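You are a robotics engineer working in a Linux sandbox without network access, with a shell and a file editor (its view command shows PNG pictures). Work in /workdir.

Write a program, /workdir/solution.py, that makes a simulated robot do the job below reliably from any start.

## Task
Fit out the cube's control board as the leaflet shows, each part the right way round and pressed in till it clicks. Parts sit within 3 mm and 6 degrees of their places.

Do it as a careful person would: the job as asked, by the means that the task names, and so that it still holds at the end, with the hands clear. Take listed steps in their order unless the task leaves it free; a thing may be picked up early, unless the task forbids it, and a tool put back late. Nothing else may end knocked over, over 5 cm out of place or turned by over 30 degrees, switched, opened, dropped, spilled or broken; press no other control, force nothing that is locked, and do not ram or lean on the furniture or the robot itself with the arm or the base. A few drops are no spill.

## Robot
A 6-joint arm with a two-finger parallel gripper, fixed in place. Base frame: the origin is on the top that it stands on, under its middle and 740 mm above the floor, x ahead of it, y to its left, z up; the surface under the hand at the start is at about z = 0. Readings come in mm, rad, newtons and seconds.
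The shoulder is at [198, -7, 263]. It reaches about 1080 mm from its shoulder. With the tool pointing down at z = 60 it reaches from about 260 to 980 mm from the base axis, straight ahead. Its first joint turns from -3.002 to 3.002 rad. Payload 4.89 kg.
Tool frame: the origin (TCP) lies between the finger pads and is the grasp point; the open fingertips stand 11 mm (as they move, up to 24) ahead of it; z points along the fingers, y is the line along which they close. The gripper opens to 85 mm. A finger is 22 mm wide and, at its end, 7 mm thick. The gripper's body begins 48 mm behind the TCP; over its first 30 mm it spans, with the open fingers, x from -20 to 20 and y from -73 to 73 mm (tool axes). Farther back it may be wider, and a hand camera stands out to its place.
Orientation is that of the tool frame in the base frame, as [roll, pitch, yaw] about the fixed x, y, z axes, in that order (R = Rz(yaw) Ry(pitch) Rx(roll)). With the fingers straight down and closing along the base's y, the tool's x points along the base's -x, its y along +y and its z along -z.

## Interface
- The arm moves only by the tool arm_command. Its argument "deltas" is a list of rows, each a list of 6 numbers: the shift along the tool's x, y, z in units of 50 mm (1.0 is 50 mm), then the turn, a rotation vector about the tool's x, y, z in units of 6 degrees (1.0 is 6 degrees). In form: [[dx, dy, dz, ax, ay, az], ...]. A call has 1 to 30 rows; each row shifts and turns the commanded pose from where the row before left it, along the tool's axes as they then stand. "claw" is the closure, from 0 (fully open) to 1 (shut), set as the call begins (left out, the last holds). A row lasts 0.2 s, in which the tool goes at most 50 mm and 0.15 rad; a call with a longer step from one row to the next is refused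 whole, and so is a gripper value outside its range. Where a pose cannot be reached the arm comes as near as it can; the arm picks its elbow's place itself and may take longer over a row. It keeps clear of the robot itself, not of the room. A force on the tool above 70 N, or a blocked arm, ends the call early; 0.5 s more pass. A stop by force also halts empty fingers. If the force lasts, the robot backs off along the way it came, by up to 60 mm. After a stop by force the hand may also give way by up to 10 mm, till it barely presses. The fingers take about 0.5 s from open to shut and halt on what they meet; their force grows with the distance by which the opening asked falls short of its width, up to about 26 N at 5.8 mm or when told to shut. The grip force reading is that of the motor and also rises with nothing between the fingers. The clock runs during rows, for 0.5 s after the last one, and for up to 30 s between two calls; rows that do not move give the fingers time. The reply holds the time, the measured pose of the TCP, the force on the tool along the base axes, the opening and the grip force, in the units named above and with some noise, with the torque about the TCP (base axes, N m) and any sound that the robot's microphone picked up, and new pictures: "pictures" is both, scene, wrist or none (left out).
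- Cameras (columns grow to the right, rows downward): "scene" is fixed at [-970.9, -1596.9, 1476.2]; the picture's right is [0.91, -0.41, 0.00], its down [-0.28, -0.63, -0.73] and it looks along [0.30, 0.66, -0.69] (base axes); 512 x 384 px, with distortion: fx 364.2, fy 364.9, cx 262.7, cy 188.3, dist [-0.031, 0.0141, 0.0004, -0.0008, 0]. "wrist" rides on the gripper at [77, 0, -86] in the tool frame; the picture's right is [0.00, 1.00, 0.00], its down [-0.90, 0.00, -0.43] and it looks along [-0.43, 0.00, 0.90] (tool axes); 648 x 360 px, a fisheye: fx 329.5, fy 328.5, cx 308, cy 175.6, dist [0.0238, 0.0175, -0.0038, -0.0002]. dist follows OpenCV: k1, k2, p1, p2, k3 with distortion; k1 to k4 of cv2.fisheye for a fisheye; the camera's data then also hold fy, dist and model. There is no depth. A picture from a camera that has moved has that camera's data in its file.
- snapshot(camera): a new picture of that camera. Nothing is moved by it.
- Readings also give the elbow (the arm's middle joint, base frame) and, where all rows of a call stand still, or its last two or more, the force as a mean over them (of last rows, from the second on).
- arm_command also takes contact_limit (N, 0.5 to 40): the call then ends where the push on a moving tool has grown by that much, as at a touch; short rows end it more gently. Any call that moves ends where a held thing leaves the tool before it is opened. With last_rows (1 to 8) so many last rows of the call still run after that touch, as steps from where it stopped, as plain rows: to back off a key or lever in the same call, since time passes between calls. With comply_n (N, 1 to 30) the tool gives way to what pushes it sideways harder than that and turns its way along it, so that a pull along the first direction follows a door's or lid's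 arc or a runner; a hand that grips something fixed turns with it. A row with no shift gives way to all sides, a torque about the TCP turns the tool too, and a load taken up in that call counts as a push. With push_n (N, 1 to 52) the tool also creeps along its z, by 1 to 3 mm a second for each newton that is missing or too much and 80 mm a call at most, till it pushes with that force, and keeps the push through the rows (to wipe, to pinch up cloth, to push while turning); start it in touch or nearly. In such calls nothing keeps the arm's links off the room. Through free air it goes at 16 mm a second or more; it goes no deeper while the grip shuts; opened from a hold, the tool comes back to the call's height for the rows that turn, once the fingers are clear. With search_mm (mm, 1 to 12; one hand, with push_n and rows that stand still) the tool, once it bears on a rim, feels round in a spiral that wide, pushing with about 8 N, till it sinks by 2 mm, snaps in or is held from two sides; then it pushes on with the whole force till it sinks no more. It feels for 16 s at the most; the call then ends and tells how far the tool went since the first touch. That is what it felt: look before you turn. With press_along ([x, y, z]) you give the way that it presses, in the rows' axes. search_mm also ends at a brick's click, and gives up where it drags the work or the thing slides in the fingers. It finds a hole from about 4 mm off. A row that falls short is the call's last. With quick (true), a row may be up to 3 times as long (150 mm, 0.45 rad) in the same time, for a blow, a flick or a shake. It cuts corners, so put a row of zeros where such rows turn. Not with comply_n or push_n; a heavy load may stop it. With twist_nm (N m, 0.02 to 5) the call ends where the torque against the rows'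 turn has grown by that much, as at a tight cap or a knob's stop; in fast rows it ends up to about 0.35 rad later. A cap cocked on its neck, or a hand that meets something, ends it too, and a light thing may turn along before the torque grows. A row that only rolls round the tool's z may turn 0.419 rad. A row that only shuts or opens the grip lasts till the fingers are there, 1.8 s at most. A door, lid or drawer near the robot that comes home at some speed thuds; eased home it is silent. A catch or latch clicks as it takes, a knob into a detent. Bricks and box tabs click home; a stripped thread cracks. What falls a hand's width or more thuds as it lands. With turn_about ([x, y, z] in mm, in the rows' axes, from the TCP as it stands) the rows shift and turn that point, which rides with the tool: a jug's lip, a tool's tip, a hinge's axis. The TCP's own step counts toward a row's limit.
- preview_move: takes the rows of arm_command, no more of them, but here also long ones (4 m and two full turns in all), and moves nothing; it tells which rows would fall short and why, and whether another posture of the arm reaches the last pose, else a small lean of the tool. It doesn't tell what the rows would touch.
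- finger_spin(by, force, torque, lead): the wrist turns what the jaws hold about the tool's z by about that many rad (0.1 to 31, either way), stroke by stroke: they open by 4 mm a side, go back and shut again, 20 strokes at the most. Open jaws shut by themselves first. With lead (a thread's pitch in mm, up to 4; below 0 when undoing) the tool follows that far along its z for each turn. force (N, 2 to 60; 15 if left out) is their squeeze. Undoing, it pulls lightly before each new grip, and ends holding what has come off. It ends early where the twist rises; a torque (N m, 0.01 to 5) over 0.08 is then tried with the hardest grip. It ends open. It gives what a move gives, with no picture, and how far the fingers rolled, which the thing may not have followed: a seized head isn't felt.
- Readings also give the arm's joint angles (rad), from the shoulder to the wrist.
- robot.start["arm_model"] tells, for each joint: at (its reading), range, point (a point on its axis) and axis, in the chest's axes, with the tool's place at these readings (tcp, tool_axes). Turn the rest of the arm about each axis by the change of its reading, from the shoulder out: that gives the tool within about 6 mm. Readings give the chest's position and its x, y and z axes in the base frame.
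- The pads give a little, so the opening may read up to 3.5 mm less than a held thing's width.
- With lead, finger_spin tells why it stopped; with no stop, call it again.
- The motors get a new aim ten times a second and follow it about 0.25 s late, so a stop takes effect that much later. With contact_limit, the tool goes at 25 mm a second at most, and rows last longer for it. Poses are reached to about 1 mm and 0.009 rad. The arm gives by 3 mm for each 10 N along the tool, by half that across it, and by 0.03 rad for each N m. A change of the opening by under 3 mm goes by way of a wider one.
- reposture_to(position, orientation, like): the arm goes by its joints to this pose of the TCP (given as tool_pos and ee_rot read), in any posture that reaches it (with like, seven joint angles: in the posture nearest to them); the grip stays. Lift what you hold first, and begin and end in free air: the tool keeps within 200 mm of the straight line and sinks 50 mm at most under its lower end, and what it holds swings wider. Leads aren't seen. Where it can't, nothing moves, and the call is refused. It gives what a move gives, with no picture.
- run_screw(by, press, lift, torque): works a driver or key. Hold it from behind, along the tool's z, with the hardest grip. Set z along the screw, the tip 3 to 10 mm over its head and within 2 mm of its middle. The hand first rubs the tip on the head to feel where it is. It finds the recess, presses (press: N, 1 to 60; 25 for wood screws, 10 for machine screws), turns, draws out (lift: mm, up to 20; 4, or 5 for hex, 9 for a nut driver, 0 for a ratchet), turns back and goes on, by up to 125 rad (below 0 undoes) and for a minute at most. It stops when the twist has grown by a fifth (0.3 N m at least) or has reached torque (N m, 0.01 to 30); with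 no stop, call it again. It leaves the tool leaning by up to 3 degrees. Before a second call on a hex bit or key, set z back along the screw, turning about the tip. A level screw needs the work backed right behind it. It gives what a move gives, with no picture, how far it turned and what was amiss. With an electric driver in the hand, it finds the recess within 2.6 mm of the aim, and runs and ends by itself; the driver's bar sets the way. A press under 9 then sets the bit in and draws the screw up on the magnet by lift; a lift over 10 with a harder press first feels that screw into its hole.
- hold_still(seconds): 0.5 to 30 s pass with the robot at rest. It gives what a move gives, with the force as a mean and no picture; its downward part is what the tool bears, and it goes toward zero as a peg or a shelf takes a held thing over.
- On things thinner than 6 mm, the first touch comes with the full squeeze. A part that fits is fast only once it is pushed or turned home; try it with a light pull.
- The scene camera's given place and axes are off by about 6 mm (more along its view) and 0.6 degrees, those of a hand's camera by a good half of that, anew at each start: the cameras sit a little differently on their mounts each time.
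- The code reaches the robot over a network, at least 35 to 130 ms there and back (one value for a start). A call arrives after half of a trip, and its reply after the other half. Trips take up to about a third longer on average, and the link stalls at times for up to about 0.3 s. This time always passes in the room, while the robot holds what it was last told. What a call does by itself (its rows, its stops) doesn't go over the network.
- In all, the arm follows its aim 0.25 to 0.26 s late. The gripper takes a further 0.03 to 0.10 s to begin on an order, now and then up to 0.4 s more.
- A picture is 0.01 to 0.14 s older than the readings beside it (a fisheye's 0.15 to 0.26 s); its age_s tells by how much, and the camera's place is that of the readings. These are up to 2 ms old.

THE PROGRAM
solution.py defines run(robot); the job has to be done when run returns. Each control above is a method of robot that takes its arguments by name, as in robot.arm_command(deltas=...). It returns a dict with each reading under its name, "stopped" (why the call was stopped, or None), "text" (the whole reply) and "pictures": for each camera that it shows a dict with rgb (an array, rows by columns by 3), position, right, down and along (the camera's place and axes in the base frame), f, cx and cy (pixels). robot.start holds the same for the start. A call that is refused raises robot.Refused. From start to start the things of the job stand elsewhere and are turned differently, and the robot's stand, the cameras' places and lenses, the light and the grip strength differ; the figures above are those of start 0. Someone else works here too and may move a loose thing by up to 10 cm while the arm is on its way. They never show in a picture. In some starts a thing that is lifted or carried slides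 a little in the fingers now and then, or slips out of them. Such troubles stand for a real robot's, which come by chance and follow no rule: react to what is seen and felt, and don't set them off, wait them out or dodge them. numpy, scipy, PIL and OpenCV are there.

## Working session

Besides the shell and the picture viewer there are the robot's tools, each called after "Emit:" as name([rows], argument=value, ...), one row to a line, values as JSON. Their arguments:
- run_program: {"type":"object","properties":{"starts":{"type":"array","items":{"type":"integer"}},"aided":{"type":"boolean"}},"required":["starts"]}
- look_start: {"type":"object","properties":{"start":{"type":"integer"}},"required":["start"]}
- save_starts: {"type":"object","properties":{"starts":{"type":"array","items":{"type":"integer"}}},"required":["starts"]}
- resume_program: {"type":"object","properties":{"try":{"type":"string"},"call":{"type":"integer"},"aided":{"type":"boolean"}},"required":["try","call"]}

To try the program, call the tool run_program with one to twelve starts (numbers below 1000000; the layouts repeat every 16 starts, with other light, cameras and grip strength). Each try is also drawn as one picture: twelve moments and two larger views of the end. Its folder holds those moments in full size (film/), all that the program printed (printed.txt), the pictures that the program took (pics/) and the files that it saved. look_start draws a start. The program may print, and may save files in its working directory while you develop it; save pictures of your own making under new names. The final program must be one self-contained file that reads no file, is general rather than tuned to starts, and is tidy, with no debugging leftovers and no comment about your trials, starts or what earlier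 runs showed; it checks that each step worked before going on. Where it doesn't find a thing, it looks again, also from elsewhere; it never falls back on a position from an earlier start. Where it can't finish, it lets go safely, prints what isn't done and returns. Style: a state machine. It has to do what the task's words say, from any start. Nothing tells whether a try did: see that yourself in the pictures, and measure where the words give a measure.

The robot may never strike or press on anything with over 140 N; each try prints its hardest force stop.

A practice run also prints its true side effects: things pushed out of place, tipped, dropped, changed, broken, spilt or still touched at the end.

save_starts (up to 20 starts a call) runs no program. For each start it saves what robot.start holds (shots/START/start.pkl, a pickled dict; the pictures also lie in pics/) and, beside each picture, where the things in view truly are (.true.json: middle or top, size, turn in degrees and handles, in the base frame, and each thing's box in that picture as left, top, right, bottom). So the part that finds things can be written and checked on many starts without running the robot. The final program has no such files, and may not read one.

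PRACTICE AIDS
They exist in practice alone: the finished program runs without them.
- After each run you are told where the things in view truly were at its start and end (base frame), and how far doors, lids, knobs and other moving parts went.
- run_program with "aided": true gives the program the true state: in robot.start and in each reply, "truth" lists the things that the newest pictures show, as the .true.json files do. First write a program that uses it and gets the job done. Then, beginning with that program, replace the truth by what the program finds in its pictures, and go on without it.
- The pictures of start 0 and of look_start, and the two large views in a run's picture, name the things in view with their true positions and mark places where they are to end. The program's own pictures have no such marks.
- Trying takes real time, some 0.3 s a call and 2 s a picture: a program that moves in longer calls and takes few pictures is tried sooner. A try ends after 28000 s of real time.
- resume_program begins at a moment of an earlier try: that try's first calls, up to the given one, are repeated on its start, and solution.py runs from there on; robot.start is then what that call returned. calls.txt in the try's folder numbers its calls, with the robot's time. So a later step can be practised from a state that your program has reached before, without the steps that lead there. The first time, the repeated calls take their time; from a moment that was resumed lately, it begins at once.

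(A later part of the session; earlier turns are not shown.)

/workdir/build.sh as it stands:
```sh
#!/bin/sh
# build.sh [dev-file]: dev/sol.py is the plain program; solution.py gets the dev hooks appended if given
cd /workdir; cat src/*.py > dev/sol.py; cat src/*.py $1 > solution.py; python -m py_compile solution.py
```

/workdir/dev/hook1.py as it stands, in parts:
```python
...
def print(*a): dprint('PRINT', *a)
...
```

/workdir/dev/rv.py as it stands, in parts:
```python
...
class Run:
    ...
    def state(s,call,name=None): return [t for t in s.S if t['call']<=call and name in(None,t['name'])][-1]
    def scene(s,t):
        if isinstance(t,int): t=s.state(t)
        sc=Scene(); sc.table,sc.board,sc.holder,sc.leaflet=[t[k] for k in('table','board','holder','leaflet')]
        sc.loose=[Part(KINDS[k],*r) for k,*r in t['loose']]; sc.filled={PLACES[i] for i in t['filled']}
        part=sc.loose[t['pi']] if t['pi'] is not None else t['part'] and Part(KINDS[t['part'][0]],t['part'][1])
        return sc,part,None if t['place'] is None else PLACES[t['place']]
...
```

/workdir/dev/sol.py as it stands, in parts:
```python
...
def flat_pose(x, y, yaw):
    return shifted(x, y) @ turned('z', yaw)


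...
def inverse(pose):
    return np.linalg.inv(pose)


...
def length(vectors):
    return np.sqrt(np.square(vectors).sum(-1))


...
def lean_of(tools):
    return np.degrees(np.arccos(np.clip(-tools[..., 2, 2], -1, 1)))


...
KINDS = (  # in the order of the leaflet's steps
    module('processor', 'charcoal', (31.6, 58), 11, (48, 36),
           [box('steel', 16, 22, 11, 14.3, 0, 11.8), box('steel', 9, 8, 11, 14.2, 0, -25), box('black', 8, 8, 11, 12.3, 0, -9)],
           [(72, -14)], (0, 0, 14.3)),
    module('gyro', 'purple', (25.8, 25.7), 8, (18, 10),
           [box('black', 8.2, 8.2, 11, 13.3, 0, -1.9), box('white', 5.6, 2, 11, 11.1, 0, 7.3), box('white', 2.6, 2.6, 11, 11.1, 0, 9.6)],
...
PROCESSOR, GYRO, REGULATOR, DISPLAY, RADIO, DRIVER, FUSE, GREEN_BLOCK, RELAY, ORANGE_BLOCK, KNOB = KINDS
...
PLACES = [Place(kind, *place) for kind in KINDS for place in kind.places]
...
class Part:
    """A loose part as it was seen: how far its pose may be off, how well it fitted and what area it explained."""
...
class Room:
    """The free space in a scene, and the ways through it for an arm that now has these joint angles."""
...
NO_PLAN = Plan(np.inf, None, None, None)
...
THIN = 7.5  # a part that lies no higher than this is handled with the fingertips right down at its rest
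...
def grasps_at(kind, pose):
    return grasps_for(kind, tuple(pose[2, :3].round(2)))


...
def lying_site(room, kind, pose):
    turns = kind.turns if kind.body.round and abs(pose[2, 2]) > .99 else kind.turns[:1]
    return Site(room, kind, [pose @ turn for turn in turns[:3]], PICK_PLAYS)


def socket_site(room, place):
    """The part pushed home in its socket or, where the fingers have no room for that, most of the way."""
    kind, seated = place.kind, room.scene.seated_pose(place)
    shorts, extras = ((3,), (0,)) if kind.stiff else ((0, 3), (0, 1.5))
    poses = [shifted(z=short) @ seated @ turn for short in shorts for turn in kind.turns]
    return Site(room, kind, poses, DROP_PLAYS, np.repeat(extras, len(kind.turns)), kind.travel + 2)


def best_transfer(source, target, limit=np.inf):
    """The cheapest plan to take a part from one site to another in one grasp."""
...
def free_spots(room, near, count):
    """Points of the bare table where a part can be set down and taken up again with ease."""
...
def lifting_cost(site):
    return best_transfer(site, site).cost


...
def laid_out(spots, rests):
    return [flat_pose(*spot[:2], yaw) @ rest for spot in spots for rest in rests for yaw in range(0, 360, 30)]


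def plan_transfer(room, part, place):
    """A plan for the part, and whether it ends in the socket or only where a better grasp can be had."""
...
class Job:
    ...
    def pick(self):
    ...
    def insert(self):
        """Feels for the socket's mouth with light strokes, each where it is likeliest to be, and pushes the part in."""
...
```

```bash
cd /workdir; cat src/60_room.py; diff dev/src_ctx9/20_things.py src/20_things.py
```

```text
# ------------------------------------------------------------------------------- keeping clear

CLEAR_HEIGHT, ABOVE_LEAFLET = 52., 290.
TIGHT, ROOMY = 7., 24.  # the least and the wanted room between the arm and itself, the leaflet or the wall
FLIPS = (1, -1)
Access = namedtuple('Access', 'cost tool flip opening way')  # way: shifts of the tool, from free air down to none
NO_ACCESS = Access(np.inf, None, None, None, None)


def hand_directions(leans, step, sides=range(0, 360, 45)):
    """Tool orientations all round the vertical, upright and leaning to all sides."""
    tilts = [np.eye(4)] + [turned('z', side) @ turned('x', lean) @ turned('z', -side) for lean in leans for side in sides]
    return np.array([tilt @ turned('z', yaw) @ POINTING_DOWN for tilt in tilts for yaw in range(0, 360, step)])


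class Room:
    """The free space in a scene, and the ways through it for an arm that now has these joint angles."""

    def __init__(self, scene, joints, without=None, tight=TIGHT):
        self.scene, self.joints, self.tight = scene, joints, tight
        self.floor, self.off_wall = (ABOVE_LEAFLET, 50) if scene.leaflet is None else (CLEAR_HEIGHT, 10)
        self.hub = (SHOULDER + 480 * unit((apply(scene.table, (0, -100, 0)) - SHOULDER) * (1, 1, 0))) * (1, 1, 0)
        self.things = [thing for thing in scene.things(without) if thing[0] not in (BOARD, LEAFLET)]
        if scene.board is not None:
            self.things += [(Shape(*BOARD.solids[:2]), scene.board, 0)]
            self.things += [(place.kind.socket, scene.socket_pose(place), 0) for place in PLACES]
        self.middles = np.reshape([apply(pose, shape.middle) for shape, pose, _ in self.things], (-1, 3))
        self.radii = np.array([shape.radius + doubt for shape, _, doubt in self.things])

    def arm_gaps(self, joints, hand):
        """For each posture, the least room to the robot itself, the table, the leaflet and the wall."""
        centres, hand = link_centres(joints), apply_each(tool_pose(joints), hand)
        points, radii = np.hstack([centres, hand]), np.r_[LINK_RADII, np.zeros(hand.shape[1])]
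        gaps = TABLE_SIZE[1] / 2 - self.off_wall - apply(inverse(self.scene.table), points)[..., 1]
        if self.scene.leaflet is not None:
            gaps = np.minimum(gaps, LEAFLET.gaps(apply(inverse(self.scene.leaflet), points)) - 3)
        return np.min([self_gaps(joints, hand), (gaps - radii).min(1), (centres[..., 2] - LINK_RADII).min(1) - 25], 0)

    def things_gap(self, points, radii, reach=5.):
        """The least room between balls and the things on the table, as far as it is less than reach."""
        low = points[:, 2] - radii < CLEAR_HEIGHT
        points, radii, least = points[low], radii[low], reach
        near = cdist(self.middles, points) < self.radii[:, None] + radii + reach
        for index in np.flatnonzero(near.any(1)):
            (shape, pose, doubt), these = self.things[index], near[index]
            least = min(least, (shape.gaps(apply(inverse(pose), points[these])) - radii[these]).min() - doubt)
        return least

    def pose_costs(self, tools, flip, opening, slack=0.):
        """How awkward each tool pose is for the arm; infinite where it can't be taken."""
        joints, costs = joints_for(tools, flip), np.full(tools.shape[:-2], np.inf)
        usable = within_range(joints)
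        if usable.any():
            joints = joints[usable]
            gaps = slack + np.concatenate([self.arm_gaps(joints[i:i + 200], hand_outline(opening)) for i in range(0, len(joints), 200)])
            spare = np.minimum(joints - JOINT_LOW, JOINT_HIGH - joints).min(1)
            costs[usable] = (np.where(gaps < self.tight, np.inf, (np.maximum(ROOMY - gaps, 0) / 6) ** 2) + np.maximum(1 - spare / .08, 0)
                             + (lean_of(tools[usable]) / 42) ** 2 + .3 * (flip < 0) + (flip * self.joints[4] < 0))
        return costs

    def access(self, tool, flip, width, plays, level, load=None, straight=3.):
        """How the hand gets to a pose by a thing of this width that rests on this level, opened by one of plays."""
        points, radii = hand_balls(width)
        points = apply(tool, points)
        if (points[:, 2] - radii).min() < -.3:
            return NO_ACCESS
        free = abs(points[:, 2] - level - 1) > 1.4
        shut_gap, options = self.things_gap(points[free], radii[free]), []
        for play in plays if shut_gap > 1 else ():
            points, radii = hand_balls(min(width + play, 85))
            points = apply(tool, points)
            free = abs(points[:, 2] - level - 1) > 1.4
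            gap = min(shut_gap, self.things_gap(points[free], radii[free]))
            if gap > 1:
                options.append(((1.6 / gap) ** 2 + .6 * (plays[0] / play - 1), min(width + play, 85)))
            if gap == shut_gap:
                break
        if not options:
            return NO_ACCESS
        cost, opening = min(options)
        points, radii = hand_balls(opening)
        if load is not None:
            points, radii = np.vstack([points, load]), np.r_[radii, np.zeros(len(load))]
        rise, first = max(CLEAR_HEIGHT - level, 12) * UP, straight * UP
        aside = unit((.2 * unit(tool[:3, 3]) - tool[:3, 2]) * (1, 1, 0))
        for out in (0, 45, 25, 100):  # straight up, else aside and then up
            way = [rise + out * aside, first + out * aside, first, 0 * UP] if out else [rise, first, 0 * UP]
            tools = np.array([shifted(*shift) @ tool for a, b in zip(way, way[1:]) for shift in np.linspace(a, b, 4)])
            awkward = self.pose_costs(tools, flip, opening)
            if awkward[-4:].max() == np.inf:
                break
            if awkward.max() < np.inf and (not out or min(self.things_gap(apply(pose, points), radii) for pose in tools[1:-4]) > .8):
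                return Access(cost + awkward.max() + out / 50, tool, flip, opening, way)
        return NO_ACCESS

    def stretch(self, start, end, hand):
        """The tool poses of a direct move between two postures, or None if it isn't free."""
        count = int(max(length(np.subtract(*tool_pose([start, end])[:, :3, 3])) / 40, abs(end - start).sum() / .14)) + 2
        postures = np.linspace(start, end, count)
        options = [postures]
        if start[4] * end[4] > 0:
            tools = tool_pose(postures)
            tools[:, :3, 3] = np.linspace(tools[0, :3, 3], tools[-1, :3, 3], count)
            level = joints_for(tools, np.sign(start[4]))
            if within_range(level[1:-1]).all() and abs(np.diff(level, axis=0)).max() < .25:
                options.insert(0, level)
        elif not np.allclose(np.delete(start, 4), np.delete(end, 4)):
            return None
        for postures in options:
            tools, gaps = tool_pose(postures), self.arm_gaps(postures, hand)
            heights = apply_each(tools, hand)[..., 2].min(1)
            if gaps.min() > min(ROOMY, gaps[0], gaps[-1]) - 1 and heights.min() > min(self.floor, heights[0], heights[-1]) - 4:
                return list(tools)

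    def open_posture(self, flip, roll, swing=0.):
        """A posture high over the open table, where the wrist can bend over."""
        base = joints_for(shifted(*self.hub) @ POINTING_DOWN, 1)[0]
        return np.array([base + swing, 0, 1.9, 1.9 - np.pi / 2, .5 * flip, roll])

    def stopovers(self, start, goal):
        """Postures to go by: above both ends, nearer to the open table, and high over it."""
        for joints in (start, goal):
            tool, flip = tool_pose(joints), np.sign(joints[4])
            for share, rise in ((0, 20), (0, 70), (0, 150), (0, 290), (.3, 15), (.4, 110), (1, 50), (1, 260)):
                pose = shifted(*share * (self.hub - tool[:3, 3]) * (1, 1, 0) + rise * UP) @ tool
                yield joints_for(pose, flip)
                yield np.r_[joints_for(shifted(*pose[:3, 3]) @ POINTING_DOWN, flip)[:5], joints[5]]
            for swing in (0, -.4, .4):
                yield self.open_posture(flip, (start[5] + goal[5]) / 2, swing)

    def way_out(self, joints, hand):
        """Postures that lead by short steps from a cramped one toward the open table, with as much room as can be had."""
        random, aim = np.random.default_rng(0), self.open_posture(np.sign(joints[4]), joints[5])
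        for haste in range(30, 130, 3):
            steps = np.vstack([joints, random.normal(joints, .05, (200, 6))])
            heights = apply_each(tool_pose(steps), hand)[..., 2].min(1) - self.floor
            gaps = np.minimum(self.arm_gaps(steps, hand), ROOMY + np.minimum(heights, 0))
            usable = within_range(steps) & (gaps >= min(self.tight, gaps[0])) & (heights >= min(heights[0], 0))
            steps = steps[usable][np.argsort((haste * length(steps - aim) - gaps)[usable])]
            joints = next((step for step in steps if self.stretch(joints, step, hand)), joints)
            yield joints

    def elbow_room(self, points):
        """How far points on the table are from the things, the leaflet, the robot's stand and the table's edge."""
        scene = self.scene
        edge = (TABLE_SIZE / 2 - abs(apply(inverse(scene.table), points)[..., :2])).min(-1)
        tall = np.minimum(STAND.gaps(points + 70 * UP), LEAFLET.gaps(apply(inverse(scene.leaflet), points)))
        return np.min([edge / 2, tall / 2] + [shape.gaps(apply(inverse(pose), points)) for shape, pose, _ in self.things], 0)

    def clutter_between(self, places):
        """For each two places, how much of the straight way between them doesn't lead over bare table."""
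        cells = square(self.scene.table[:3, 3], 750, 10, 5)
        cluttered, ways = self.elbow_room(cells) < 22, np.linspace(places[:, None], places, 40)
        column, row, _ = np.moveaxis(np.clip((ways - cells[0, 0]) / 10 + .5, 0, len(cells) - 1).astype(int), -1, 0)
        return cluttered[row, column].mean(0) * length(places[:, None] - places)

    def bypasses(self, joints):
        """Postures like this one over the bare table round it."""
        tool = tool_pose(joints)
        tools = np.array([shifted(*far * turned('z', side)[:3, 0]) @ tool for far in (70, 130, 230) for side in range(0, 360, 30)])
        return joints_for(tools[self.elbow_room(tools[:, :3, 3] * (1, 1, 0)) > 25], np.sign(joints[4]))

    def route(self, goal, hand, cramped=False, laden=False):
        """The tool poses of the shortest free way to a posture, or None. A load is kept over bare table where that can be."""
        if not cramped and self.arm_gaps(np.array([self.joints, goal]), hand).min() < self.tight - 3:
            return None
        stops = [*self.stopovers(self.joints, goal), *(self.bypasses(goal) if laden else ())]
        stops = np.array([joints for joints in stops if within_range(joints)] + [goal])
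        stops = stops[(self.arm_gaps(stops, hand) > ROOMY - 6) & (apply_each(tool_pose(stops), hand)[..., 2].min(1) > self.floor - 3)]
        nodes = np.vstack([self.joints, goal, stops, *(step for end in (self.joints, goal) if cramped for step in self.way_out(end, hand))])
        places, ways = tool_pose(nodes)[:, :3, 3], {}
        efforts = cdist(nodes, nodes, 'cityblock') + cdist(places, places) / 300 + .1 + (self.clutter_between(places) / 30 if laden else 0)
        queue = [(0, 0, 0, 0)]
        while queue and 1 not in ways:
            _, spent, node, before = heapq.heappop(queue)
            tools = None if node in ways else self.stretch(nodes[before], nodes[node], hand)
            if tools:
                ways[node] = ways[before] + tools[1:] if node else []
                for other in set(range(len(nodes))) - set(ways):
                    total = spent + efforts[node, other]
                    heapq.heappush(queue, (total + min(efforts[other] + efforts[1]), total, other, node))
        return ways.get(1)

    def route_to_best(self, tools, costs, hand, cramped=False):
        """The way to the cheapest of these tool poses that can be reached, or None."""
        costs = np.where(apply_each(tools, hand)[..., 2].min(1) < self.floor, np.inf, costs)
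        tools, costs = tools[costs < np.inf], costs[costs < np.inf]
        joints = np.vstack([joints_for(tools, flip) for flip in FLIPS])
        costs = np.concatenate([costs + self.pose_costs(tools, flip, 85, -8) for flip in FLIPS])
        costs += np.nan_to_num(abs(joints - self.joints).sum(1)) / 8
        for index in np.argsort(costs)[:6]:
            route = self.route(joints[index], hand, cramped) if costs[index] < np.inf else None
            if route:
                return route

    def close_views(self, point, radius, distance, earlier=()):
        """Tool poses that show what is round a point from a slant, with costs; best from other sides than earlier."""
        sight = turned('y', -30)[:3, 2]
        tools = np.vstack([shifted(*point) @ hand_directions((20, 40, 60), 20) @ shifted(*-CAMERA[:3, 3] - far * distance * sight)
                           for far in (1, 1.25, 1.6)])
        lines = (tools @ CAMERA)[:, :3, 3] - point
        ways = lines / length(lines)[:, None]
        costs = 4 * (length(lines) / distance - 1) + ((np.degrees(np.arcsin(ways[:, 2])) - 56) / 20) ** 2
        for picture in earlier:
            costs += 3 * np.exp(-(length(ways - unit(picture.eye - point)) / .5) ** 2)
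        shares = np.linspace(.1, .9, 12)
        passed = point + lines[:, None] * shares[:, None]
        hidden = np.minimum(STAND.gaps(passed), LEAFLET.gaps(apply(inverse(self.scene.leaflet), passed))) / (radius * (1 - shares) + 3)
        return tools, np.where((hidden.min(1) < .1) | (ways[:, 2] < .45), np.inf, costs + 8 * np.maximum(1 - hidden.min(1), 0))
30a31,33
>     def on_table(self, pose):
>         return apply(pose, self.points)[:, 2].min() < 1
> 
```

```bash
cd /workdir/dev; cat > t_g.py <<'E'
from rv import *
R=Run('052_start1007')
t=R.state(53,'make_plan'); sc,part,place=R.scene(t)
j=np.delete(R.L[53]['joint angles'],2)
room=Room(sc,j,part)
print('board',sc.board[:3,3],'holder',sc.holder[:3,3], 'part', part.middle)
for r in GYRO.rests: print('rest',r[2,:3], len(grasps_at(GYRO,r)))
src=lying_site(room,GYRO,part.pose)
print('lift',lifting_cost(src))
socket=socket_site(room,place)
spots=free_spots(room,(part.middle + socket.poses[0, :3, 3]) / 2, 3); print(spots)
for r in GYRO.rests:
    t0=time.time()
    a=[best_transfer(src,lying_site(room,GYRO,p)).cost for p in laid_out(spots[:1],[r])]
    b=[best_transfer(lying_site(room,GYRO,p),socket).cost for p in laid_out(spots[:1],[r])]
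    print(r[2,:3],'to stage',min(a),'onward',min(b),round(time.time()-t0))
for p in sc.loose: 
    if length(p.middle-part.middle)<90: print(p.kind.name,p.middle,p.quality)
E
timeout 500 python t_g.py
```

```text
board [ 249.88 -429.99    0.  ] holder [ 235.69 -734.84    0.  ] part [ 129.11 -495.14    6.65]
rest [ 0.  0. -1.] 12
rest [0. 0. 1.] 100
rest [-0.18  0.73  0.66] 50
rest [-0.18 -0.73  0.66] 50
rest [0.   0.92 0.39] 50
rest [-0.   -0.92  0.39] 50
rest [-0.96  0.    0.26] 50
rest [0.96 0.   0.26] 50
lift 2.066028624715876
[array([ -32., -528.,    0.]), array([ -12., -388.,    0.]), array([  88., -528.,    0.])]
[ 0.  0. -1.] to stage 2.2065254553784994 onward inf 0
[0. 0. 1.] to stage inf onward 1.680823413469353 1
[-0.18  0.73  0.66] to stage inf onward 3.790965946946072 1
[-0.18 -0.73  0.66] to stage inf onward 3.7909659470115216 2
[0.   0.92 0.39] to stage inf onward 4.6072866620389945 1
[-0.   -0.92  0.39] to stage inf onward 4.6072866620389945 1
[-0.96  0.    0.26] to stage inf onward 3.6237866239584613 1
[0.96 0.   0.26] to stage inf onward 4.703606938328885 1
fuse [  83.66 -453.88    2.1 ] 0.2620542
gyro [ 129.11 -495.14    6.65] 0.5966003
```

```bash
cd /workdir/dev; python - <<'E'
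import sys
sys.path.insert(0,'/workdir/dev'); from ed import F
with F('70') as f:
    f.r("costs += np.where(bite > (3.4 if kind.stiff else 2.4), .5 / (1 + heights) + (offsets / 30) ** 2, np.inf)",
        "costs += np.where(bite > (3.4 if kind.stiff and top > THIN else 2.4), .5 / (1 + heights) + (offsets / 30) ** 2, np.inf)")
E
cat > t_g2.py <<'E'
from rv import *
R=Run('052_start1007')
t=R.state(53,'make_plan'); sc,part,place=R.scene(t)
j=np.delete(R.L[53]['joint angles'],2)
room=Room(sc,j,part)
t0=time.time(); plan,ts=plan_transfer(room,part,place); print(plan.cost,ts,lean_of(plan.pick.tool),lean_of(plan.drop.tool),(plan.drop.tool@inverse(plan.grasp.tool))[2,:3],time.time()-t0)
half=int(sys.argv[1])
for kind in KINDS[half::2]:
    place=next(p for p in PLACES if p.kind is kind); out=[]
    for r in kind.rests:
        if r[2,2]>.9: continue
        p=Part(kind,flat_pose(-20,-460,37)@r); t0=time.time()
        plan,ts=plan_transfer(room,p,place)
        out.append(f"{r[2,2]:.2f}->"+('NONE' if plan is NO_PLAN else f"{'S' if ts else ''}{(plan.drop.tool@inverse(plan.grasp.tool))[2,2]:.2f} c{plan.cost:.0f}")+f" {time.time()-t0:.0f}s")
    print(kind.name,' | '.join(out),flush=True)
E
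(timeout 400 python t_g2.py 0 > /tmp/g0.txt 2>&1 &) ; sleep 2; timeout 400 python t_g2.py 1; sleep 5; cat /tmp/g0.txt
```

```text
10.377339082305202 False 55.00000074224483 40.30613897408986 [-1.    0.    0.09] 34.55214738845825
gyro -1.00->0.09 c8 34s | 0.66->S1.00 c5 2s | 0.66->S1.00 c5 3s | 0.39->S1.00 c6 4s | 0.39->S1.00 c6 4s | 0.26->S1.00 c5 1s | 0.26->S1.00 c5 2s
display -1.00->0.15 c10 28s | 0.31->S1.00 c5 3s | 0.31->S1.00 c5 3s
driver -0.47->0.26 c3 16s | -0.47->0.26 c2 22s | -1.00->0.26 c6 16s | 0.26->S1.00 c5 2s | 0.26->S1.00 c4 0s | -0.90->0.40 c5 13s | -0.74->0.40 c6 11s | -0.74->0.40 c8 11s | -0.36->0.40 c2 13s | 0.40->S1.00 c6 4s | 0.40->S1.00 c6 4s | -0.24->1.00 c8 6s
green block 0.00->S1.00 c7 12s | 0.00->1.00 c5 13s | 0.00->S1.00 c7 12s | 0.00->S1.00 c6 11s | -1.00->0.00 c5 21s
orange block 0.00->S1.00 c7 10s | 0.00->S1.00 c6 9s | 0.00->S1.00 c6 9s | 0.00->1.00 c5 14s | -1.00->0.00 c10 20s
10.377339082305202 False 55.00000074224483 40.30613897408986 [-1.    0.    0.09] 34.4087815284729
processor -1.00->0.08 c7 11s | 0.25->1.00 c3 4s | 0.25->1.00 c3 6s
regulator -0.67->0.26 c3 8s | -0.67->0.26 c3 13s | -1.00->0.26 c7 8s | 0.26->S1.00 c5 2s | 0.26->S1.00 c4 0s | -0.34->-0.34 c2 23s | -0.34->-0.34 c2 22s
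radio -1.00->0.09 c7 16s | 0.26->S1.00 c5 2s | 0.26->S1.00 c4 0s
fuse 0.07->S1.00 c11 1s | -1.00->0.02 c10 9s | 0.02->S1.00 c8 2s
relay 0.00->1.00 c6 15s | 0.00->S1.00 c6 9s | 0.00->S1.00 c6 9s | 0.00->S1.00 c6 10s | -1.00->0.00 c10 27s
knob -1.00->-0.00 c6 16s | 0.00->S1.00 c6 10s
```

```bash
cd /workdir; grep -n -i "force" runs/052_start3011/dev.txt | cut -c1-200 | head; sed -n 1160,1200p runs/052_start1007/dev.txt | cut -c1-140; tail -3 runs/052_start1007/dev.txt | cut -c1-200
```

```text
961:    468 1919.1 2  [-153.8, -20.4, 27.0] [-3.03, 0.7, 7.48] w 0.0  stopped in row 2: the force on the tool passed its limit at 70 N (the readings are from after the stop); the commanded pose is now
962:SETBACK pick stopped in row 2: the force on the tool passed its limit at 70 N (the readings are from after the stop); the commanded pose is now the measured one
963:PRINT pick: stopped in row 2: the force on the tool passed its limit at 70 N (the readings are from after the stop); the commanded pose is now the measured one
   locate_part ([227.8, -695.7, 22.0], 8.0, 'tilt', 0, 'q', 0.67, 4)
    577 2349.4 8 L6 [225.7, -680.2, 50.7] [0.8, -0.6, 0.4] w 26.1    
    578 2350.8 4 L3 [225.6, -681.7, 46.1] [0.3, -0.4, -0.4] w 26.1    
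    579 2351.9 2  [225.7, -681.7, 46.3] [0.41, 0.12, -0.13] w 12.4    
== lever (15, 'orange block') call 579 cpu 831
    580 2358.2 28 L20 [227.2, -692.9, 49.2] [0.4, -0.7, -1.0] w 12.4    
    581 2364.3 28 L20 [228.0, -699.3, 50.7] [0.4, -0.7, -1.5] w 12.2    
    582 2370.5 28 L20 [230.2, -707.4, 49.6] [0.1, -1.2, -0.1] w 12.2    
    583 2376.7 28 L20 [232.3, -716.9, 46.0] [0.6, -0.1, -0.3] w 12.2    
    584 2382.9 28 L20 [233.2, -723.5, 40.5] [0.4, 0.2, 3.9] w 12.2    
== lift (15, 'orange block') call 584 cpu 831
    585 2384.3 4  [234.1, -722.4, 79.6] [0.3, -0.6, -0.1] w 0.1    
SETBACK lift the part has left the fingers
PRINT lift: the part has left the fingers
== recover (15, 'orange block') call 585 cpu 831
    586 2385.2 2  [234.0, -722.3, 79.3] [-0.13, -0.27, 0.07] w 0.1  stopped in row 2: the held thing left the tool; the commanded pose is no
SETBACK recover stopped in row 2: the held thing left the tool; the commanded pose is now the measured one
PRINT recover: stopped in row 2: the held thing left the tool; the commanded pose is now the measured one
== recover (15, 'orange block') call 586 cpu 831
    587 2386.1 2  [234.0, -722.3, 79.4] [-0.21, 0.09, 0.04] w 0.1    
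== choose (15, 'orange block') call 587 cpu 831
== search (15, 'orange block') call 587 cpu 831
    588 2392.0 25  [219.7, -649.0, 136.8] [0.09, -0.12, 0.31] w 85.3 PIC   
== choose (15, 'orange block') call 588 cpu 832
== make_room (15, 'orange block') call 588 cpu 832
== look (15, 'orange block') call 588 cpu 832
    589 2394.4 5  [229.5, -692.5, 79.6] [-0.06, -0.06, -0.25] w 85.3 PIC   
   locate_part ([231.0, -702.7, 16.9], 8.9, 'tilt', 90, 'q', 0.83, 1)
== look (15, 'orange block') call 589 cpu 834
    590 2400.4 21  [225.8, -712.0, 83.8] [-0.09, 0.05, 0.11] w 85.3 PIC   
   locate_part ([230.7, -700.5, 21.2], 8.5, 'tilt', 70, 'q', 0.81, 2)
== look (15, 'orange block') call 590 cpu 839
    591 2412.1 28  [239.3, -702.2, 87.3] [-0.5, -0.3, 0.0] w 85.3    
    592 2413.7 5  [241.6, -699.7, 86.0] [0.09, -0.08, 0.19] w 85.3 PIC   
   locate_part ([230.8, -700.6, 20.9], 8.0, 'tilt', 69, 'q', 0.77, 3)
== make_plan (15, 'orange block') call 592 cpu 846
plan STAGE 2.1 flip 1 lean 35.0 35.0 w 11.9 h 2.5 open 25.9 25.9 way 3 3
== pick (15, 'orange block') call 592 cpu 858
    593 2438.2 28  [233.3, -715.9, 82.2] [-0.4, -0.4, -0.1] w 26.4    
    594 2439.5 4  [233.3, -716.1, 80.4] [-0.11, 0.2, 0.03] w 26.4 PIC   
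   locate_part ([230.7, -700.7, 20.9], 8.4, 'tilt', 69, 'q', 0.78, 4)
   locate_part ([45.4, -467.5, 6.9], 61.3, 'tilt', 90, 'q', 0.72, 1)
== make_plan (15, 'orange block') call 623 cpu 892
plan STAGE 3.5 flip 1 lean 40.0 50.0 w 11.9 h 2.5 open 25.9 25.9 way 3 3
```

```bash
cd /workdir; sed -n 948,985p runs/052_start3011/dev.txt | cut -c1-140; cat src/80_arm.py; cat src/30_body.py | sed -n 1,133p | grep -n -A12 "def fingertip"
```

```text
   locate_part ([-142.3, -29.1, 2.1], 42.0, 'tilt', 86, 'q', 0.59, 1)
== make_plan (10, 'fuse') call 459 cpu 808
plan STAGE 21.1 flip 1 lean 50.0 50.0 w 18.4 h 0.0 open 32.4 32.4 way 4 3
== pick (10, 'fuse') call 459 cpu 810
    460 1892.5 28  [315.3, 485.3, 279.3] [-0.9, -0.3, 0.0] w 32.0    
    461 1898.7 28  [308.2, 325.1, 412.9] [0.2, 0.4, -0.3] w 32.0    
    462 1904.9 28  [-177.4, 181.3, 179.0] [0.4, 0.1, -0.4] w 32.0    
    463 1908.7 16  [-191.5, 1.5, 73.8] [-0.24, -0.2, 0.06] w 32.0 PIC   
   locate_part ([-142.3, -28.9, 2.1], 42.2, 'tilt', 86, 'q', 0.66, 2)
    464 1912.1 10 L6 [-193.4, 1.6, 28.5] [0.1, 0.4, 0.4] w 32.0    
    465 1914.6 10 L6 [-152.7, -20.5, 27.8] [-0.7, -0.4, -0.6] w 32.0    
    466 1917.2 10 L2 [-152.2, -20.1, 23.6] [-0.2, 0.7, 1.3] w 32.0  stopped in row 10  
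    467 1918.0 1  [-152.4, -20.1, 24.3] [0.2, -0.8, 0.4] w 32.0    
    468 1919.1 2  [-153.8, -20.4, 27.0] [-3.03, 0.7, 7.48] w 0.0  stopped in row 2: the force on the tool passed its limit at 70 N (the read
SETBACK pick stopped in row 2: the force on the tool passed its limit at 70 N (the readings are from after the stop); the commanded pose is 
PRINT pick: stopped in row 2: the force on the tool passed its limit at 70 N (the readings are from after the stop); the commanded pose is n
== recover (10, 'fuse') call 468 cpu 811
    469 1921.0 7  [-191.2, 1.3, 75.3] [0.6, 0.3, -0.3] w 0.0    
== choose (10, 'fuse') call 469 cpu 811
== make_room (10, 'fuse') call 469 cpu 811
== look (10, 'fuse') call 469 cpu 814
    470 1925.4 7  [-192.6, 25.4, 80.2] [0.27, -0.2, -0.09] w 85.3 PIC   
   locate_part ([-135.9, -31.9, 2.1], 27.4, 'tilt', 86, 'q', 0.68, 1)
== look (10, 'fuse') call 470 cpu 814
    471 1932.3 28  [3.9, 349.9, 289.9] [-0.2, -0.5, 0.1] w 85.3    
    472 1938.8 28  [597.1, 182.0, 461.6] [0.1, 0.6, -0.7] w 85.3    
    473 1945.1 28  [19.7, 502.5, 158.6] [1.0, 0.2, 0.1] w 85.3    
    474 1951.1 27  [-191.9, -13.6, 94.1] [0.03, -0.11, 0.05] w 85.3 PIC   
   locate_part ([-136.0, -31.9, 2.1], 27.3, 'tilt', 86, 'q', 0.65, 2)
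== make_plan (10, 'fuse') call 474 cpu 815
plan NONE
== nudge (10, 'fuse') call 474 cpu 816
   plan_nudge [ 0. 62.  0.]
    475 1973.1 2  [-191.9, -13.5, 94.0] [0.08, 0.36, 0.1] w 0.2    
    476 1982.0 28  [65.7, 512.8, 171.7] [0.3, -0.5, -0.1] w 0.2    
    477 1988.1 28  [593.0, 176.8, 461.2] [-0.6, -0.3, -1.0] w 0.2    
    478 1994.3 28  [5.7, 339.9, 295.6] [0.2, -1.0, -0.1] w 0.2    
    479 2000.5 28  [-166.8, 4.2, 105.9] [0.0, -0.2, -0.4] w 0.2    


# ------------------------------------------------------------------------------ moving the arm

class Setback(Exception):
    """A step didn't have the effect that it should have had."""


class NoWay(Setback):
    """The arm can't get to where it should go."""


class Touch(Setback):
    """The hand, or what it holds, met something sooner than was planned."""


class Arm:
    """The robot's controls and its latest readings."""

    def __init__(self, robot):
        self.robot, self.lens, self.balance = robot, np.zeros(10), np.ones(3, F32)
        self.shut, self.latched, self.clicks = False, False, 0
        self.read(robot.start)

    def read(self, reply):
        self.tool = shifted(*reply['tool_pos'])
        self.tool[:3, :3] = Rotation.from_euler('xyz', reply['ee_rot']).as_matrix()
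        readings = np.delete(reply['joint angles'], 2)
        joints = joints_for(self.tool, np.sign(readings[4]))
        self.joints = joints if abs(joints - readings).max() < .1 else readings
        self.opening, self.force = reply['grip_width'], np.array(reply.get('mean force', reply['ft_force']))
        self.stopped, self.fell_short = reply['stopped'], any(key.startswith('out of reach') for key in reply)
        heard = str(reply.get('heard', ''))
        if 'snap' in heard or 'pop' in heard:
            self.latched = heard.rfind('snap') > heard.rfind('pop')
            self.clicks += heard.count('snap') - heard.count('pop')
        if 'wrist' in reply['pictures']:
            self.picture = Picture(reply['pictures']['wrist'], self.lens, self.balance, self.tool, self.joints, self.opening)

    def rows_along(self, tools, step):
        rows, here = [], self.tool
        for tool in tools:
            change, here = inverse(here) @ tool, tool
            turn = Rotation.from_matrix(change[:3, :3]).as_rotvec()
            count = int(max(length(change[:3, 3]) / step, length(turn) / .148)) + 1
            for i in range(count):
                shift = Rotation.from_rotvec(-turn * i / count).apply(change[:3, 3])
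                rows.append((np.r_[shift / 50, np.degrees(turn) / 6] / count).tolist())
        return rows

    def move(self, tools, step=48., limit=None, opening=None, look=False):
        """Goes through these poses, step mm to a row. With a limit (N) it stops at a touch, and tells whether it did."""
        tools, options = list(tools), {}
        if limit:
            options['contact_limit'] = float(limit)
        if opening is not None:
            options['claw'], self.shut = float(np.clip(1 - opening / 85, 0, 1)), opening == 0
        while True:
            count = max(n for n in range(min(len(tools), 28) + 1) if len(self.rows_along(tools[:n], step)) <= 28)
            rows, tools = self.rows_along(tools[:max(count, 1)], step)[:28], tools[count:]
            if not tools and (look or not rows):
                rows += [[0.] * 6] * 2
            self.read(self.robot.arm_command(deltas=rows, pictures='wrist' if look and not tools else 'none', **options))
            if self.fell_short or self.stopped and not (limit and 'as much as was asked' in self.stopped):
                raise Setback(self.stopped or 'the arm fell short of a pose')
            if self.stopped or not tools:
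                return bool(self.stopped)

    def shift(self, vector, **options):
        return self.move([shifted(*vector) @ self.tool], **options)

    def weigh(self):
        self.read(self.robot.hold_still(seconds=1))
        return -self.force[2]
84:def fingertip(opening):
85-    """How far the fingertips stand ahead of the TCP."""
86-    return np.sqrt(57.5 ** 2 - (opening / 2 - 5.7) ** 2) - 33.2
87-
88-
89-def finger_solids(opening):
90-    """Pads, their brackets and the linkage of both fingers, in the tool frame."""
91-    tip, half = fingertip(opening), opening / 2
92-    pieces = [(11, half, half + 7.5, tip - 37.5, tip), (7.5, half + 7, half + 13, tip - 30, tip - 5.5),
93-              (7.5, half + 7, half + 16, tip - 40, tip - 9), (13.5, half + 1, half + 20, tip - 52, tip - 36),
94-              (19.5, half + 1, half + 15, tip - 56, tip - 38)]
95-    for share in (0, .33, .67, 1):
96-        y, z = half + 25.5 + share * (30 - .85 * half), tip - 51 - share * (13 + tip + .5 * half)
```

```bash
cd /workdir; cat dev/resume.py; cat dev/hook.py | head -120
```

```text
import sys,pickle,os
# resume.py RUN call [ONLY] : builds solution.py that goes on from 'choose' with the state known at that call
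S=pickle.load(open(f'/workdir/runs/{sys.argv[1]}/states.pkl','rb')); t=[t for t in S if t['call']<=int(sys.argv[2])][-1]
h=open('/workdir/dev/hook.py').read().replace('ONLY = None; RESUME = None;',f'ONLY = {sys.argv[3] if len(sys.argv)>3 else None}; RESUME = {pickle.dumps(t)!r};')
open('/workdir/dev/hook1.py','w').write(h); os.system('/workdir/build.sh dev/hook1.py')


# ---- dev hooks
import pickle, time, traceback
LOG = []
def dprint(*a):
    open('dev.txt', 'a').write(' '.join(map(str, a)) + '\n')
def pz(T): return np.r_[T[:3, 3], np.degrees(Rotation.from_matrix(T[:3, :3]).as_rotvec())].round(1).tolist()
class Spy:
    def __init__(s, r): s.r = r; s.start = r.start; s.Refused = r.Refused; s.keep(r.start, {})
    def keep(s, o, k):
        if 't' not in o: return o
        LOG.append(dict(o, args=k, pictures={c: {a: b for a, b in p.items() if a != 'rgb'} | {'png': cv2.imencode('.png', p['rgb'])[1]} for c, p in o['pictures'].items()}))
        dprint('   ', len(LOG) - 1, o['t'], len(k.get('deltas', [])), 'L%g' % k['contact_limit'] if 'contact_limit' in k else '', o['tool_pos'], o.get('mean force', o['ft_force']), 'w', o['grip_width'], 'PIC' if o['pictures'] else '', (o['stopped'] or '')[:17 if 'as was asked' in (o['stopped'] or '') else 150], o.get('heard', ''), [v for a, v in o.items() if a.startswith('out of') or 'search_mm' in k and isinstance(v, str) and a not in ('text', 'heard', 'stopped') and 'joints' not in a] or '')
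        return o
    def __getattr__(s, n): return lambda **k: s.keep(getattr(s.r, n)(**k), k)
STATES = []
STRESS = []; STRESS_BOARDS = []; DROPPED = set(); real_carry = Job.carry
def carry(self):
    if not STRESS or self.place in DROPPED: return real_carry(self)
    DROPPED.add(self.place); d = self.plan.drop; way = turned('z', self.random.uniform(0, 360))[:3, 0]; off = way * self.random.uniform(35, 75) + 4 * UP
    self.approach(d._replace(tool=shifted(*off) @ d.tool), look=False)
    self.arm.shift(-way * 40, step=20, opening=self.arm.opening + 14); self.arm.shift(UP * 15); self.arm.move([], opening=0)
    raise Setback('STRESS drop')
Job.carry = carry
def spy_state(name):
    f = getattr(Job, name)
    @functools.wraps(f)
    def g(self):
        sc = self.scene
        if LOG[-1]['t'] > TMAX or time.process_time() > TMAX / 2: raise KeyboardInterrupt('time')
        dprint('==', name, self.place and (PLACES.index(self.place), self.place.kind.name), 'call', len(LOG) - 1, 'cpu', round(time.process_time()))
        STATES.append(dict(name=name, call=len(LOG) - 1, lens=self.arm.lens.copy(), table=sc.table, board=sc.board, holder=sc.holder, leaflet=sc.leaflet, held=self.held, joints=self.arm.joints,
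                           loose=[(KINDS.index(p.kind), p.pose, p.doubt, p.quality, p.area) for p in sc.loose], filled=[PLACES.index(p) for p in sc.filled],
                           place=self.place and PLACES.index(self.place), part=self.part and (KINDS.index(self.part.kind), self.part.pose), pi=sc.loose.index(self.part) if self.part in sc.loose else None))
        try: r = f(self)
        except Setback as e: dprint('SETBACK', name, e); raise
        except Exception as e: dprint('SETBACK', name, 'BUG', repr(e)); dprint(traceback.format_exc()); raise
        if name == 'make_plan' and self.plan is NO_PLAN: dprint('plan NONE')
        elif name == 'make_plan':
            p = self.plan; dprint('plan', 'direct' if self.to_socket else 'STAGE', round(p.cost, 1), 'flip', p.pick.flip, 'lean', lean_of(p.pick.tool).round(), lean_of(p.drop.tool).round(), 'w', p.grasp.width, 'h', p.grasp.height, 'open', p.pick.opening, p.drop.opening, 'way', len(p.pick.way), len(p.drop.way))
        if name == 'take_stock': dprint('balance', self.arm.balance.round(2), 'lens', self.arm.lens.round(2), 'board', pz(sc.board), 'leaflet', pz(sc.leaflet), 'holder', sc.holder is not None and pz(sc.holder), 'n', len(sc.loose), 'missing', [k.name for k in KINDS if sc.missing(k)])
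        return r
    setattr(Job, name, g)
for n in 'orient survey calibrate take_stock choose search make_room look make_plan pick lever lift carry insert release set_down nudge press recover inspect finish'.split(): spy_state(n)
def spy_fn(name, fmt):
    f = globals()[name]
    def g(*a, **k):
        r = f(*a, **k); dprint('  ', name, None if r is None else fmt(r, *a)); return r
    globals()[name] = g
spy_fn('locate_part', lambda r, sc, part, P: (r.middle.round(1).tolist(), round(yaw_of(r.pose), 1), 'tilt', round(180 - lean_of(r.pose)), 'q', round(float(r.quality), 2), len(P)))
spy_fn('track_board', lambda r, sc, p, b, *a: pz(inverse(b) @ r))
spy_fn('slide_in_hand', lambda r, *a: r)
spy_fn('plan_nudge', lambda r, *a: r[1])
spy_fn('stands_in_socket', lambda r, *a: r)
ONLY = None; RESUME = None; TMAX = 3200; PATIENCE, LAST_PATIENCE = 12, 16; T0 = time.time(); real_print = print
def print(*a): dprint('PRINT', *a)
def run(robot):
    np.set_printoptions(legacy='1.25', suppress=True, linewidth=200)
    job = Job(Spy(robot))
    STRESS.extend(1 for t in robot.start.get('truth', []) if t['name'] == 'control board' and any(length(np.subtract(t['centre'][:2], b)) < 5 for b in STRESS_BOARDS))
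    if STRESS: globals().update(TMAX=3000)
    if ONLY:
        for i, p in enumerate(PLACES):
            if i not in ONLY: job.setbacks[p] = 99
    if RESUME:
        t = pickle.loads(RESUME); sc = job.scene; sc.table, sc.board, sc.holder, sc.leaflet = [t[k] for k in ('table', 'board', 'holder', 'leaflet')]
        sc.loose = [Part(KINDS[k], *r) for k, *r in t['loose']]; sc.filled = {PLACES[i] for i in t['filled']}; job.arm.lens[:] = t['lens']; job.arm.clicks = len(sc.filled)
        globals().update(find_table=lambda data: sc.table, TMAX=TMAX + LOG[-1]['t']); job.setbacks['x'] = 0; job.orient(); job.arm.move([], look=True); job.unseen *= .1; job.orient = job.choose
    try: job.run()
    except BaseException: real_print(traceback.format_exc()[-100:])
    real_print('open', [i for i, p in enumerate(PLACES) if p not in job.scene.filled], 'real', round(time.time() - T0), 'calls', len(LOG), 't', LOG[-1]['t'], 'cpu', round(time.process_time()))
    pickle.dump(LOG, open('log.pkl', 'wb')); pickle.dump(STATES, open('states.pkl', 'wb'))
```

```bash
cd /workdir; python dev/resume.py 052_start1007 53 "[1]"; tail -c 300 solution.py
```

```text
t_exc()[-100:])
    real_print('open', [i for i, p in enumerate(PLACES) if p not in job.scene.filled], 'real', round(time.time() - T0), 'calls', len(LOG), 't', LOG[-1]['t'], 'cpu', round(time.process_time()))
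    pickle.dump(LOG, open('log.pkl', 'wb')); pickle.dump(STATES, open('states.pkl', 'wb'))
```

Emit:
resume_program(try="052_start1007", call=53, aided=true)

```text
start 1007: the program ran to its end; ended at 470 s after 55 calls; force stops 0; side effects: none; picture: runs/053_start1007/film.png
truly, at the start (base frame, mm): control board middle [250.0, -430.0, 19.0], turned -90.0 degrees; black processor module middle [84.0, -240.0, 7.0], turned 158.0 degrees; green regulator module middle [175.0, -173.0, 11.0], turned -102.0 degrees; purple gyro module middle [312.0, 13.0, 7.0], turned 61.0 degrees; blue radio module middle [372.0, -218.0, 7.0], turned 15.0 degrees; white display module middle [318.0, -111.0, 8.0], turned -94.0 degrees; red driver module middle [460.0, -144.0, 13.0], turned 48.0 degrees; red driver module middle [374.0, -340.0, 13.0], turned 16.0 degrees; red driver module middle [447.0, -74.0, 13.0], turned -16.0 degrees; yellow fuse middle [84.0, -454.0, 2.0], turned 90.0 degrees; yellow fuse middle [101.0, -592.0, 2.0], turned 159.0 degrees; green terminal block middle [363.0, -659.0, 12.0], turned -147.0 degrees; green terminal block middle [475.0, -744.0, 7.0], turned 146.0 degrees; green terminal block middle [30.0, -474.0, 7.0], turned 141.0 degrees; orange terminal block middle [230.0, -697.0, 23.0], turned 7.0 degrees; teal relay middle [383.0, -594.0, 13.0], turned 88.0 degrees
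truly, at the end (base frame, mm): control board middle [250.0, -430.0, 19.0], turned -90.0 degrees; black processor module middle [236.0, -502.0, 24.0], turned -90.0 degrees; green regulator module middle [175.0, -173.0, 11.0], turned -102.0 degrees; purple gyro module middle [196.0, -452.0, 23.0], turned -90.0 degrees; blue radio module middle [372.0, -218.0, 7.0], turned 15.0 degrees; white display module middle [318.0, -111.0, 8.0], turned -94.0 degrees; red driver module middle [374.0, -340.0, 13.0], turned 16.0 degrees; yellow fuse middle [84.0, -454.0, 2.0], turned 90.0 degrees; yellow fuse middle [101.0, -592.0, 2.0], turned 159.0 degrees; green terminal block middle [363.0, -659.0, 12.0], turned -147.0 degrees; green terminal block middle [30.0, -474.0, 7.0], turned 141.0 degrees; orange terminal block middle [230.0, -697.0, 23.0], turned 7.0 degrees; teal relay middle [383.0, -594.0, 13.0], turned 88.0 degrees; grey knob middle [51.0, -580.0, 8.0], turned -70.0 degrees; grey knob middle [374.0, -503.0, 8.0], turned 13.0 degrees; grey knob middle [30.0, -626.0, 8.0], turned -26.0 degrees
open [2, 3, 4, 5, 6, 7, 8, 9, 10, 11, 12, 13, 14, 15, 16, 17, 18] real 416 calls 55 t 469.5 cpu 99
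```

```bash
cd /workdir; grep -E "locate_part|^plan|SETBACK|PRINT" runs/053_start1007/dev.txt | cut -c1-130; cat src/10_geometry.py src/25_colours.py
```

```text
   locate_part ([129.5, -495.4, 6.7], 87.1, 'tilt', 180, 'q', 0.7, 1)
plan STAGE 8.7 flip 1 lean 55.0 40.0 w 25.7 h 0.0 open 30.7 39.7 way 3 3
   locate_part ([129.3, -495.5, 6.7], 87.0, 'tilt', 180, 'q', 0.66, 2)
SETBACK lift the part has left the fingers
PRINT lift: the part has left the fingers
SETBACK recover stopped in row 1: the held thing left the tool; the commanded pose is now the measured one
PRINT recover: stopped in row 1: the held thing left the tool; the commanded pose is now the measured one
   locate_part ([122.2, -502.9, 6.7], 99.3, 'tilt', 180, 'q', 0.64, 1)
plan STAGE 7.8 flip 1 lean 45.0 50.0 w 25.7 h 0.0 open 39.7 39.7 way 3 3
   locate_part ([122.0, -502.9, 6.7], 99.2, 'tilt', 180, 'q', 0.6, 2)
   locate_part ([-14.8, -543.6, 6.7], -151.3, 'tilt', 0, 'q', 0.67, 1)
plan direct 2.5 flip 1 lean 30.0 30.0 w 25.7 h 2.5 open 39.7 32.7 way 3 3
   locate_part ([-14.7, -543.6, 6.7], -151.4, 'tilt', 0, 'q', 0.69, 2)
PRINT The gyro is in.
PRINT Not fitted: regulator, display, radio, driver, driver, driver, fuse, fuse, fuse, green block, green block, green block, rela
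"""Fits out the cube's control board in the order of the leaflet.

A state machine (class Job, at the end) surveys the table with the wrist camera, calibrates that
camera on the board, and then takes each part through look, pick, carry, insert, press and check.
Lengths are in mm. A pose is a 4 x 4 matrix in the base frame unless its name says otherwise.
"""
import contextlib
import copy
import functools
import heapq
import itertools
from collections import Counter, namedtuple
from dataclasses import dataclass

import cv2
import numpy as np
from scipy.optimize import least_squares
from scipy.spatial import ConvexHull
from scipy.spatial.distance import cdist
from scipy.spatial.transform import Rotation

F32 = np.float32
UP = np.array([0., 0., 1.])


# ------------------------------------------------------------------------------------ geometry

def shifted(x=0., y=0., z=0.):
    pose = np.eye(4)
    pose[:3, 3] = x, y, z
    return pose


def turned(axis, degrees):
    i, j = {'x': (1, 2), 'y': (2, 0), 'z': (0, 1)}[axis]
    c, s = np.cos(np.radians(degrees)), np.sin(np.radians(degrees))
    pose = np.eye(4)
    pose[i, i], pose[i, j], pose[j, i], pose[j, j] = c, -s, s, c
    return pose


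def flat_pose(x, y, yaw):
    return shifted(x, y) @ turned('z', yaw)


def twisted(shift, rotation_vector):
    pose = shifted(*shift)
    pose[:3, :3] = cv2.Rodrigues(np.asarray(rotation_vector, float))[0]
    return pose


def part_way(a, b, share):
    change = inverse(a) @ b
    return a @ twisted(share * change[:3, 3], share * Rotation.from_matrix(change[:3, :3]).as_rotvec())


def inverse(pose):
    return np.linalg.inv(pose)


def apply(pose, points):
    return np.asarray(points) @ pose[:3, :3].T + pose[:3, 3]


def apply_each(poses, points):
    return points @ poses[:, :3, :3].swapaxes(1, 2) + poses[:, None, :3, 3]


def length(vectors):
    return np.sqrt(np.square(vectors).sum(-1))


def unit(vector):
    return vector / length(vector)


def yaw_of(pose):
    return np.degrees(np.arctan2(pose[1, 0], pose[0, 0]))


def angle_between(a, b):
    """The turn from one pose to another, in degrees."""
    return np.degrees(np.arccos(np.clip((np.sum(a[:3, :3] * b[:3, :3]) - 1) / 2, -1, 1)))


def lean_of(tools):
    return np.degrees(np.arccos(np.clip(-tools[..., 2, 2], -1, 1)))


def grid(xs, ys, z=0.):
    x, y = np.meshgrid(xs, ys)
    return np.dstack([x, y, np.full(x.shape, z, float)])


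def blur(image, sigma):
    return cv2.GaussianBlur(image, (0, 0), sigma)


POINTING_DOWN = turned('y', 180)
CORNERS = np.array(list(itertools.product((0, 1), repeat=3)))
Solid = namedtuple('Solid', 'paint round low high')


def box(paint, width, depth, bottom, top, x=0., y=0.):
    return Solid(paint, False, (x - width / 2, y - depth / 2, bottom), (x + width / 2, y + depth / 2, top))


def rod(paint, diameter, bottom, top, x=0., y=0.):
    return box(paint, diameter, diameter, bottom, top, x, y)._replace(round=True)


def surface_points(solid, spacing):
    axes = [np.linspace(-1, 1, int(np.ceil((b - a) / spacing)) + 1) for a, b in zip(solid.low, solid.high)]
    points = np.stack(np.meshgrid(*axes), -1).reshape(-1, 3)
    points = points[(abs(points) == 1).any(1)]
    if solid.round:
        points[:, :2] /= np.maximum(length(points[:, :2]), 1)[:, None]
    return solid.low + (points + 1) / 2 * np.subtract(solid.high, solid.low)


class Shape:
    """A thing made of boxes and upright rods, in its own frame."""

    def __init__(self, *solids):
        self.solids = solids
        self.low = np.array([s.low for s in solids], float)
        self.high = np.array([s.high for s in solids], float)
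        self.corners = self.low[:, None] + CORNERS * (self.high - self.low)[:, None]
        self.middle = (self.low.min(0) + self.high.max(0)) / 2
        self.radius = length(self.corners - self.middle).max()
        self.round = np.array([s.round for s in solids])

    def gaps(self, points):
        """The distance of each point from the shape; below 0 inside it."""
        offsets, half = abs(points[..., None, :] - (self.low + self.high) / 2), (self.high - self.low) / 2
        if self.round.any():
            offsets[..., self.round, 0], offsets[..., self.round, 1] = length(offsets[..., self.round, :2]), 0
        return (length(np.maximum(offsets - half, 0)) + np.minimum((offsets - half).max(-1), 0)).min(-1)


# ------------------------------------------------------------------------------------- colours

TABLE_COLOUR, GREENNESS = np.array([110., 138., 158.]), np.array([-.5, 1, -.5], F32)
PAINTS = {  # the colour in full light, the share of it that is left in deep shade, and the most white that glare adds
    'table': ((132, 164, 187), .32, 35), 'tray': ((85, 85, 86), .18, 25), 'black': ((30, 30, 30), 0, 65),
    'charcoal': ((40, 40, 40), 0, 200), 'grey': ((170, 171, 173), .26, 40), 'steel': ((330, 332, 335), .12, 50),
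    'fins': ((120, 72, 70), .4, 250), 'white': ((275, 274, 268), .28, 80), 'green': ((16, 78, 30), .35, 170),
    'lime': ((42, 130, 56), .3, 120), 'teal': ((32, 124, 140), .3, 110), 'blue': ((30, 60, 136), .3, 160),
    'purple': ((88, 42, 135), .3, 170), 'red': ((135, 16, 12), .3, 170), 'orange': ((225, 112, 34), .26, 110),
    'yellow': ((215, 172, 25), .3, 120),
}
SHADE_AXES = (np.arange(-1.3, 1.5, .025), np.arange(-1.8, 1.1, .025), np.arange(3, 6.1, .1))


def shade_of(colours):
    """Red against green, blue against green and brightness, all as logarithms."""
    red, green, blue = np.moveaxis(np.log(colours + 20), -1, 0)
    return red - green, blue - green, np.log(colours.mean(-1) + 20)


def shade_index(colours):
    return tuple(np.clip((value - axis[0]) / (axis[1] - axis[0]) + .5, 0, len(axis) - 1).astype(int)
                 for value, axis in zip(shade_of(colours), SHADE_AXES))


@functools.lru_cache(maxsize=None)
def likeness_table(paint):
    """How like this paint each shade is, from 0 to 1."""
    colour, least_light, most_glare = PAINTS[paint]
    table = np.zeros([len(axis) for axis in SHADE_AXES], F32)
    casts = [(1, 1, 1)] + [(1.06, 1, .9)] * (paint != 'table')
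    for light, glare, cast in itertools.product(np.linspace(0, 1, 14) ** 1.5, np.linspace(0, 1, 12) ** 1.7, casts):
        shade = shade_of((np.multiply(colour, least_light + light * (1 - least_light)) + glare * most_glare) * cast)
        hue_play = .055 + .1 * np.hypot(*shade[:2]) * (paint != 'table') + .06 * max(0, 4.8 - shade[2])
        a, b, c = (np.exp(-.5 * abs((axis - value) / play) ** 3 / 1.5).astype(F32)
                   for axis, value, play in zip(SHADE_AXES, shade, (hue_play, hue_play, .15)))
        np.maximum(table, F32(min(1, .7 + 1.5 * light, 1.25 - .7 * glare)) * a[:, None, None] * b[:, None] * c, out=table)
    return table


def likeness(colours, paint):
    return likeness_table(paint)[shade_index(colours)]
```

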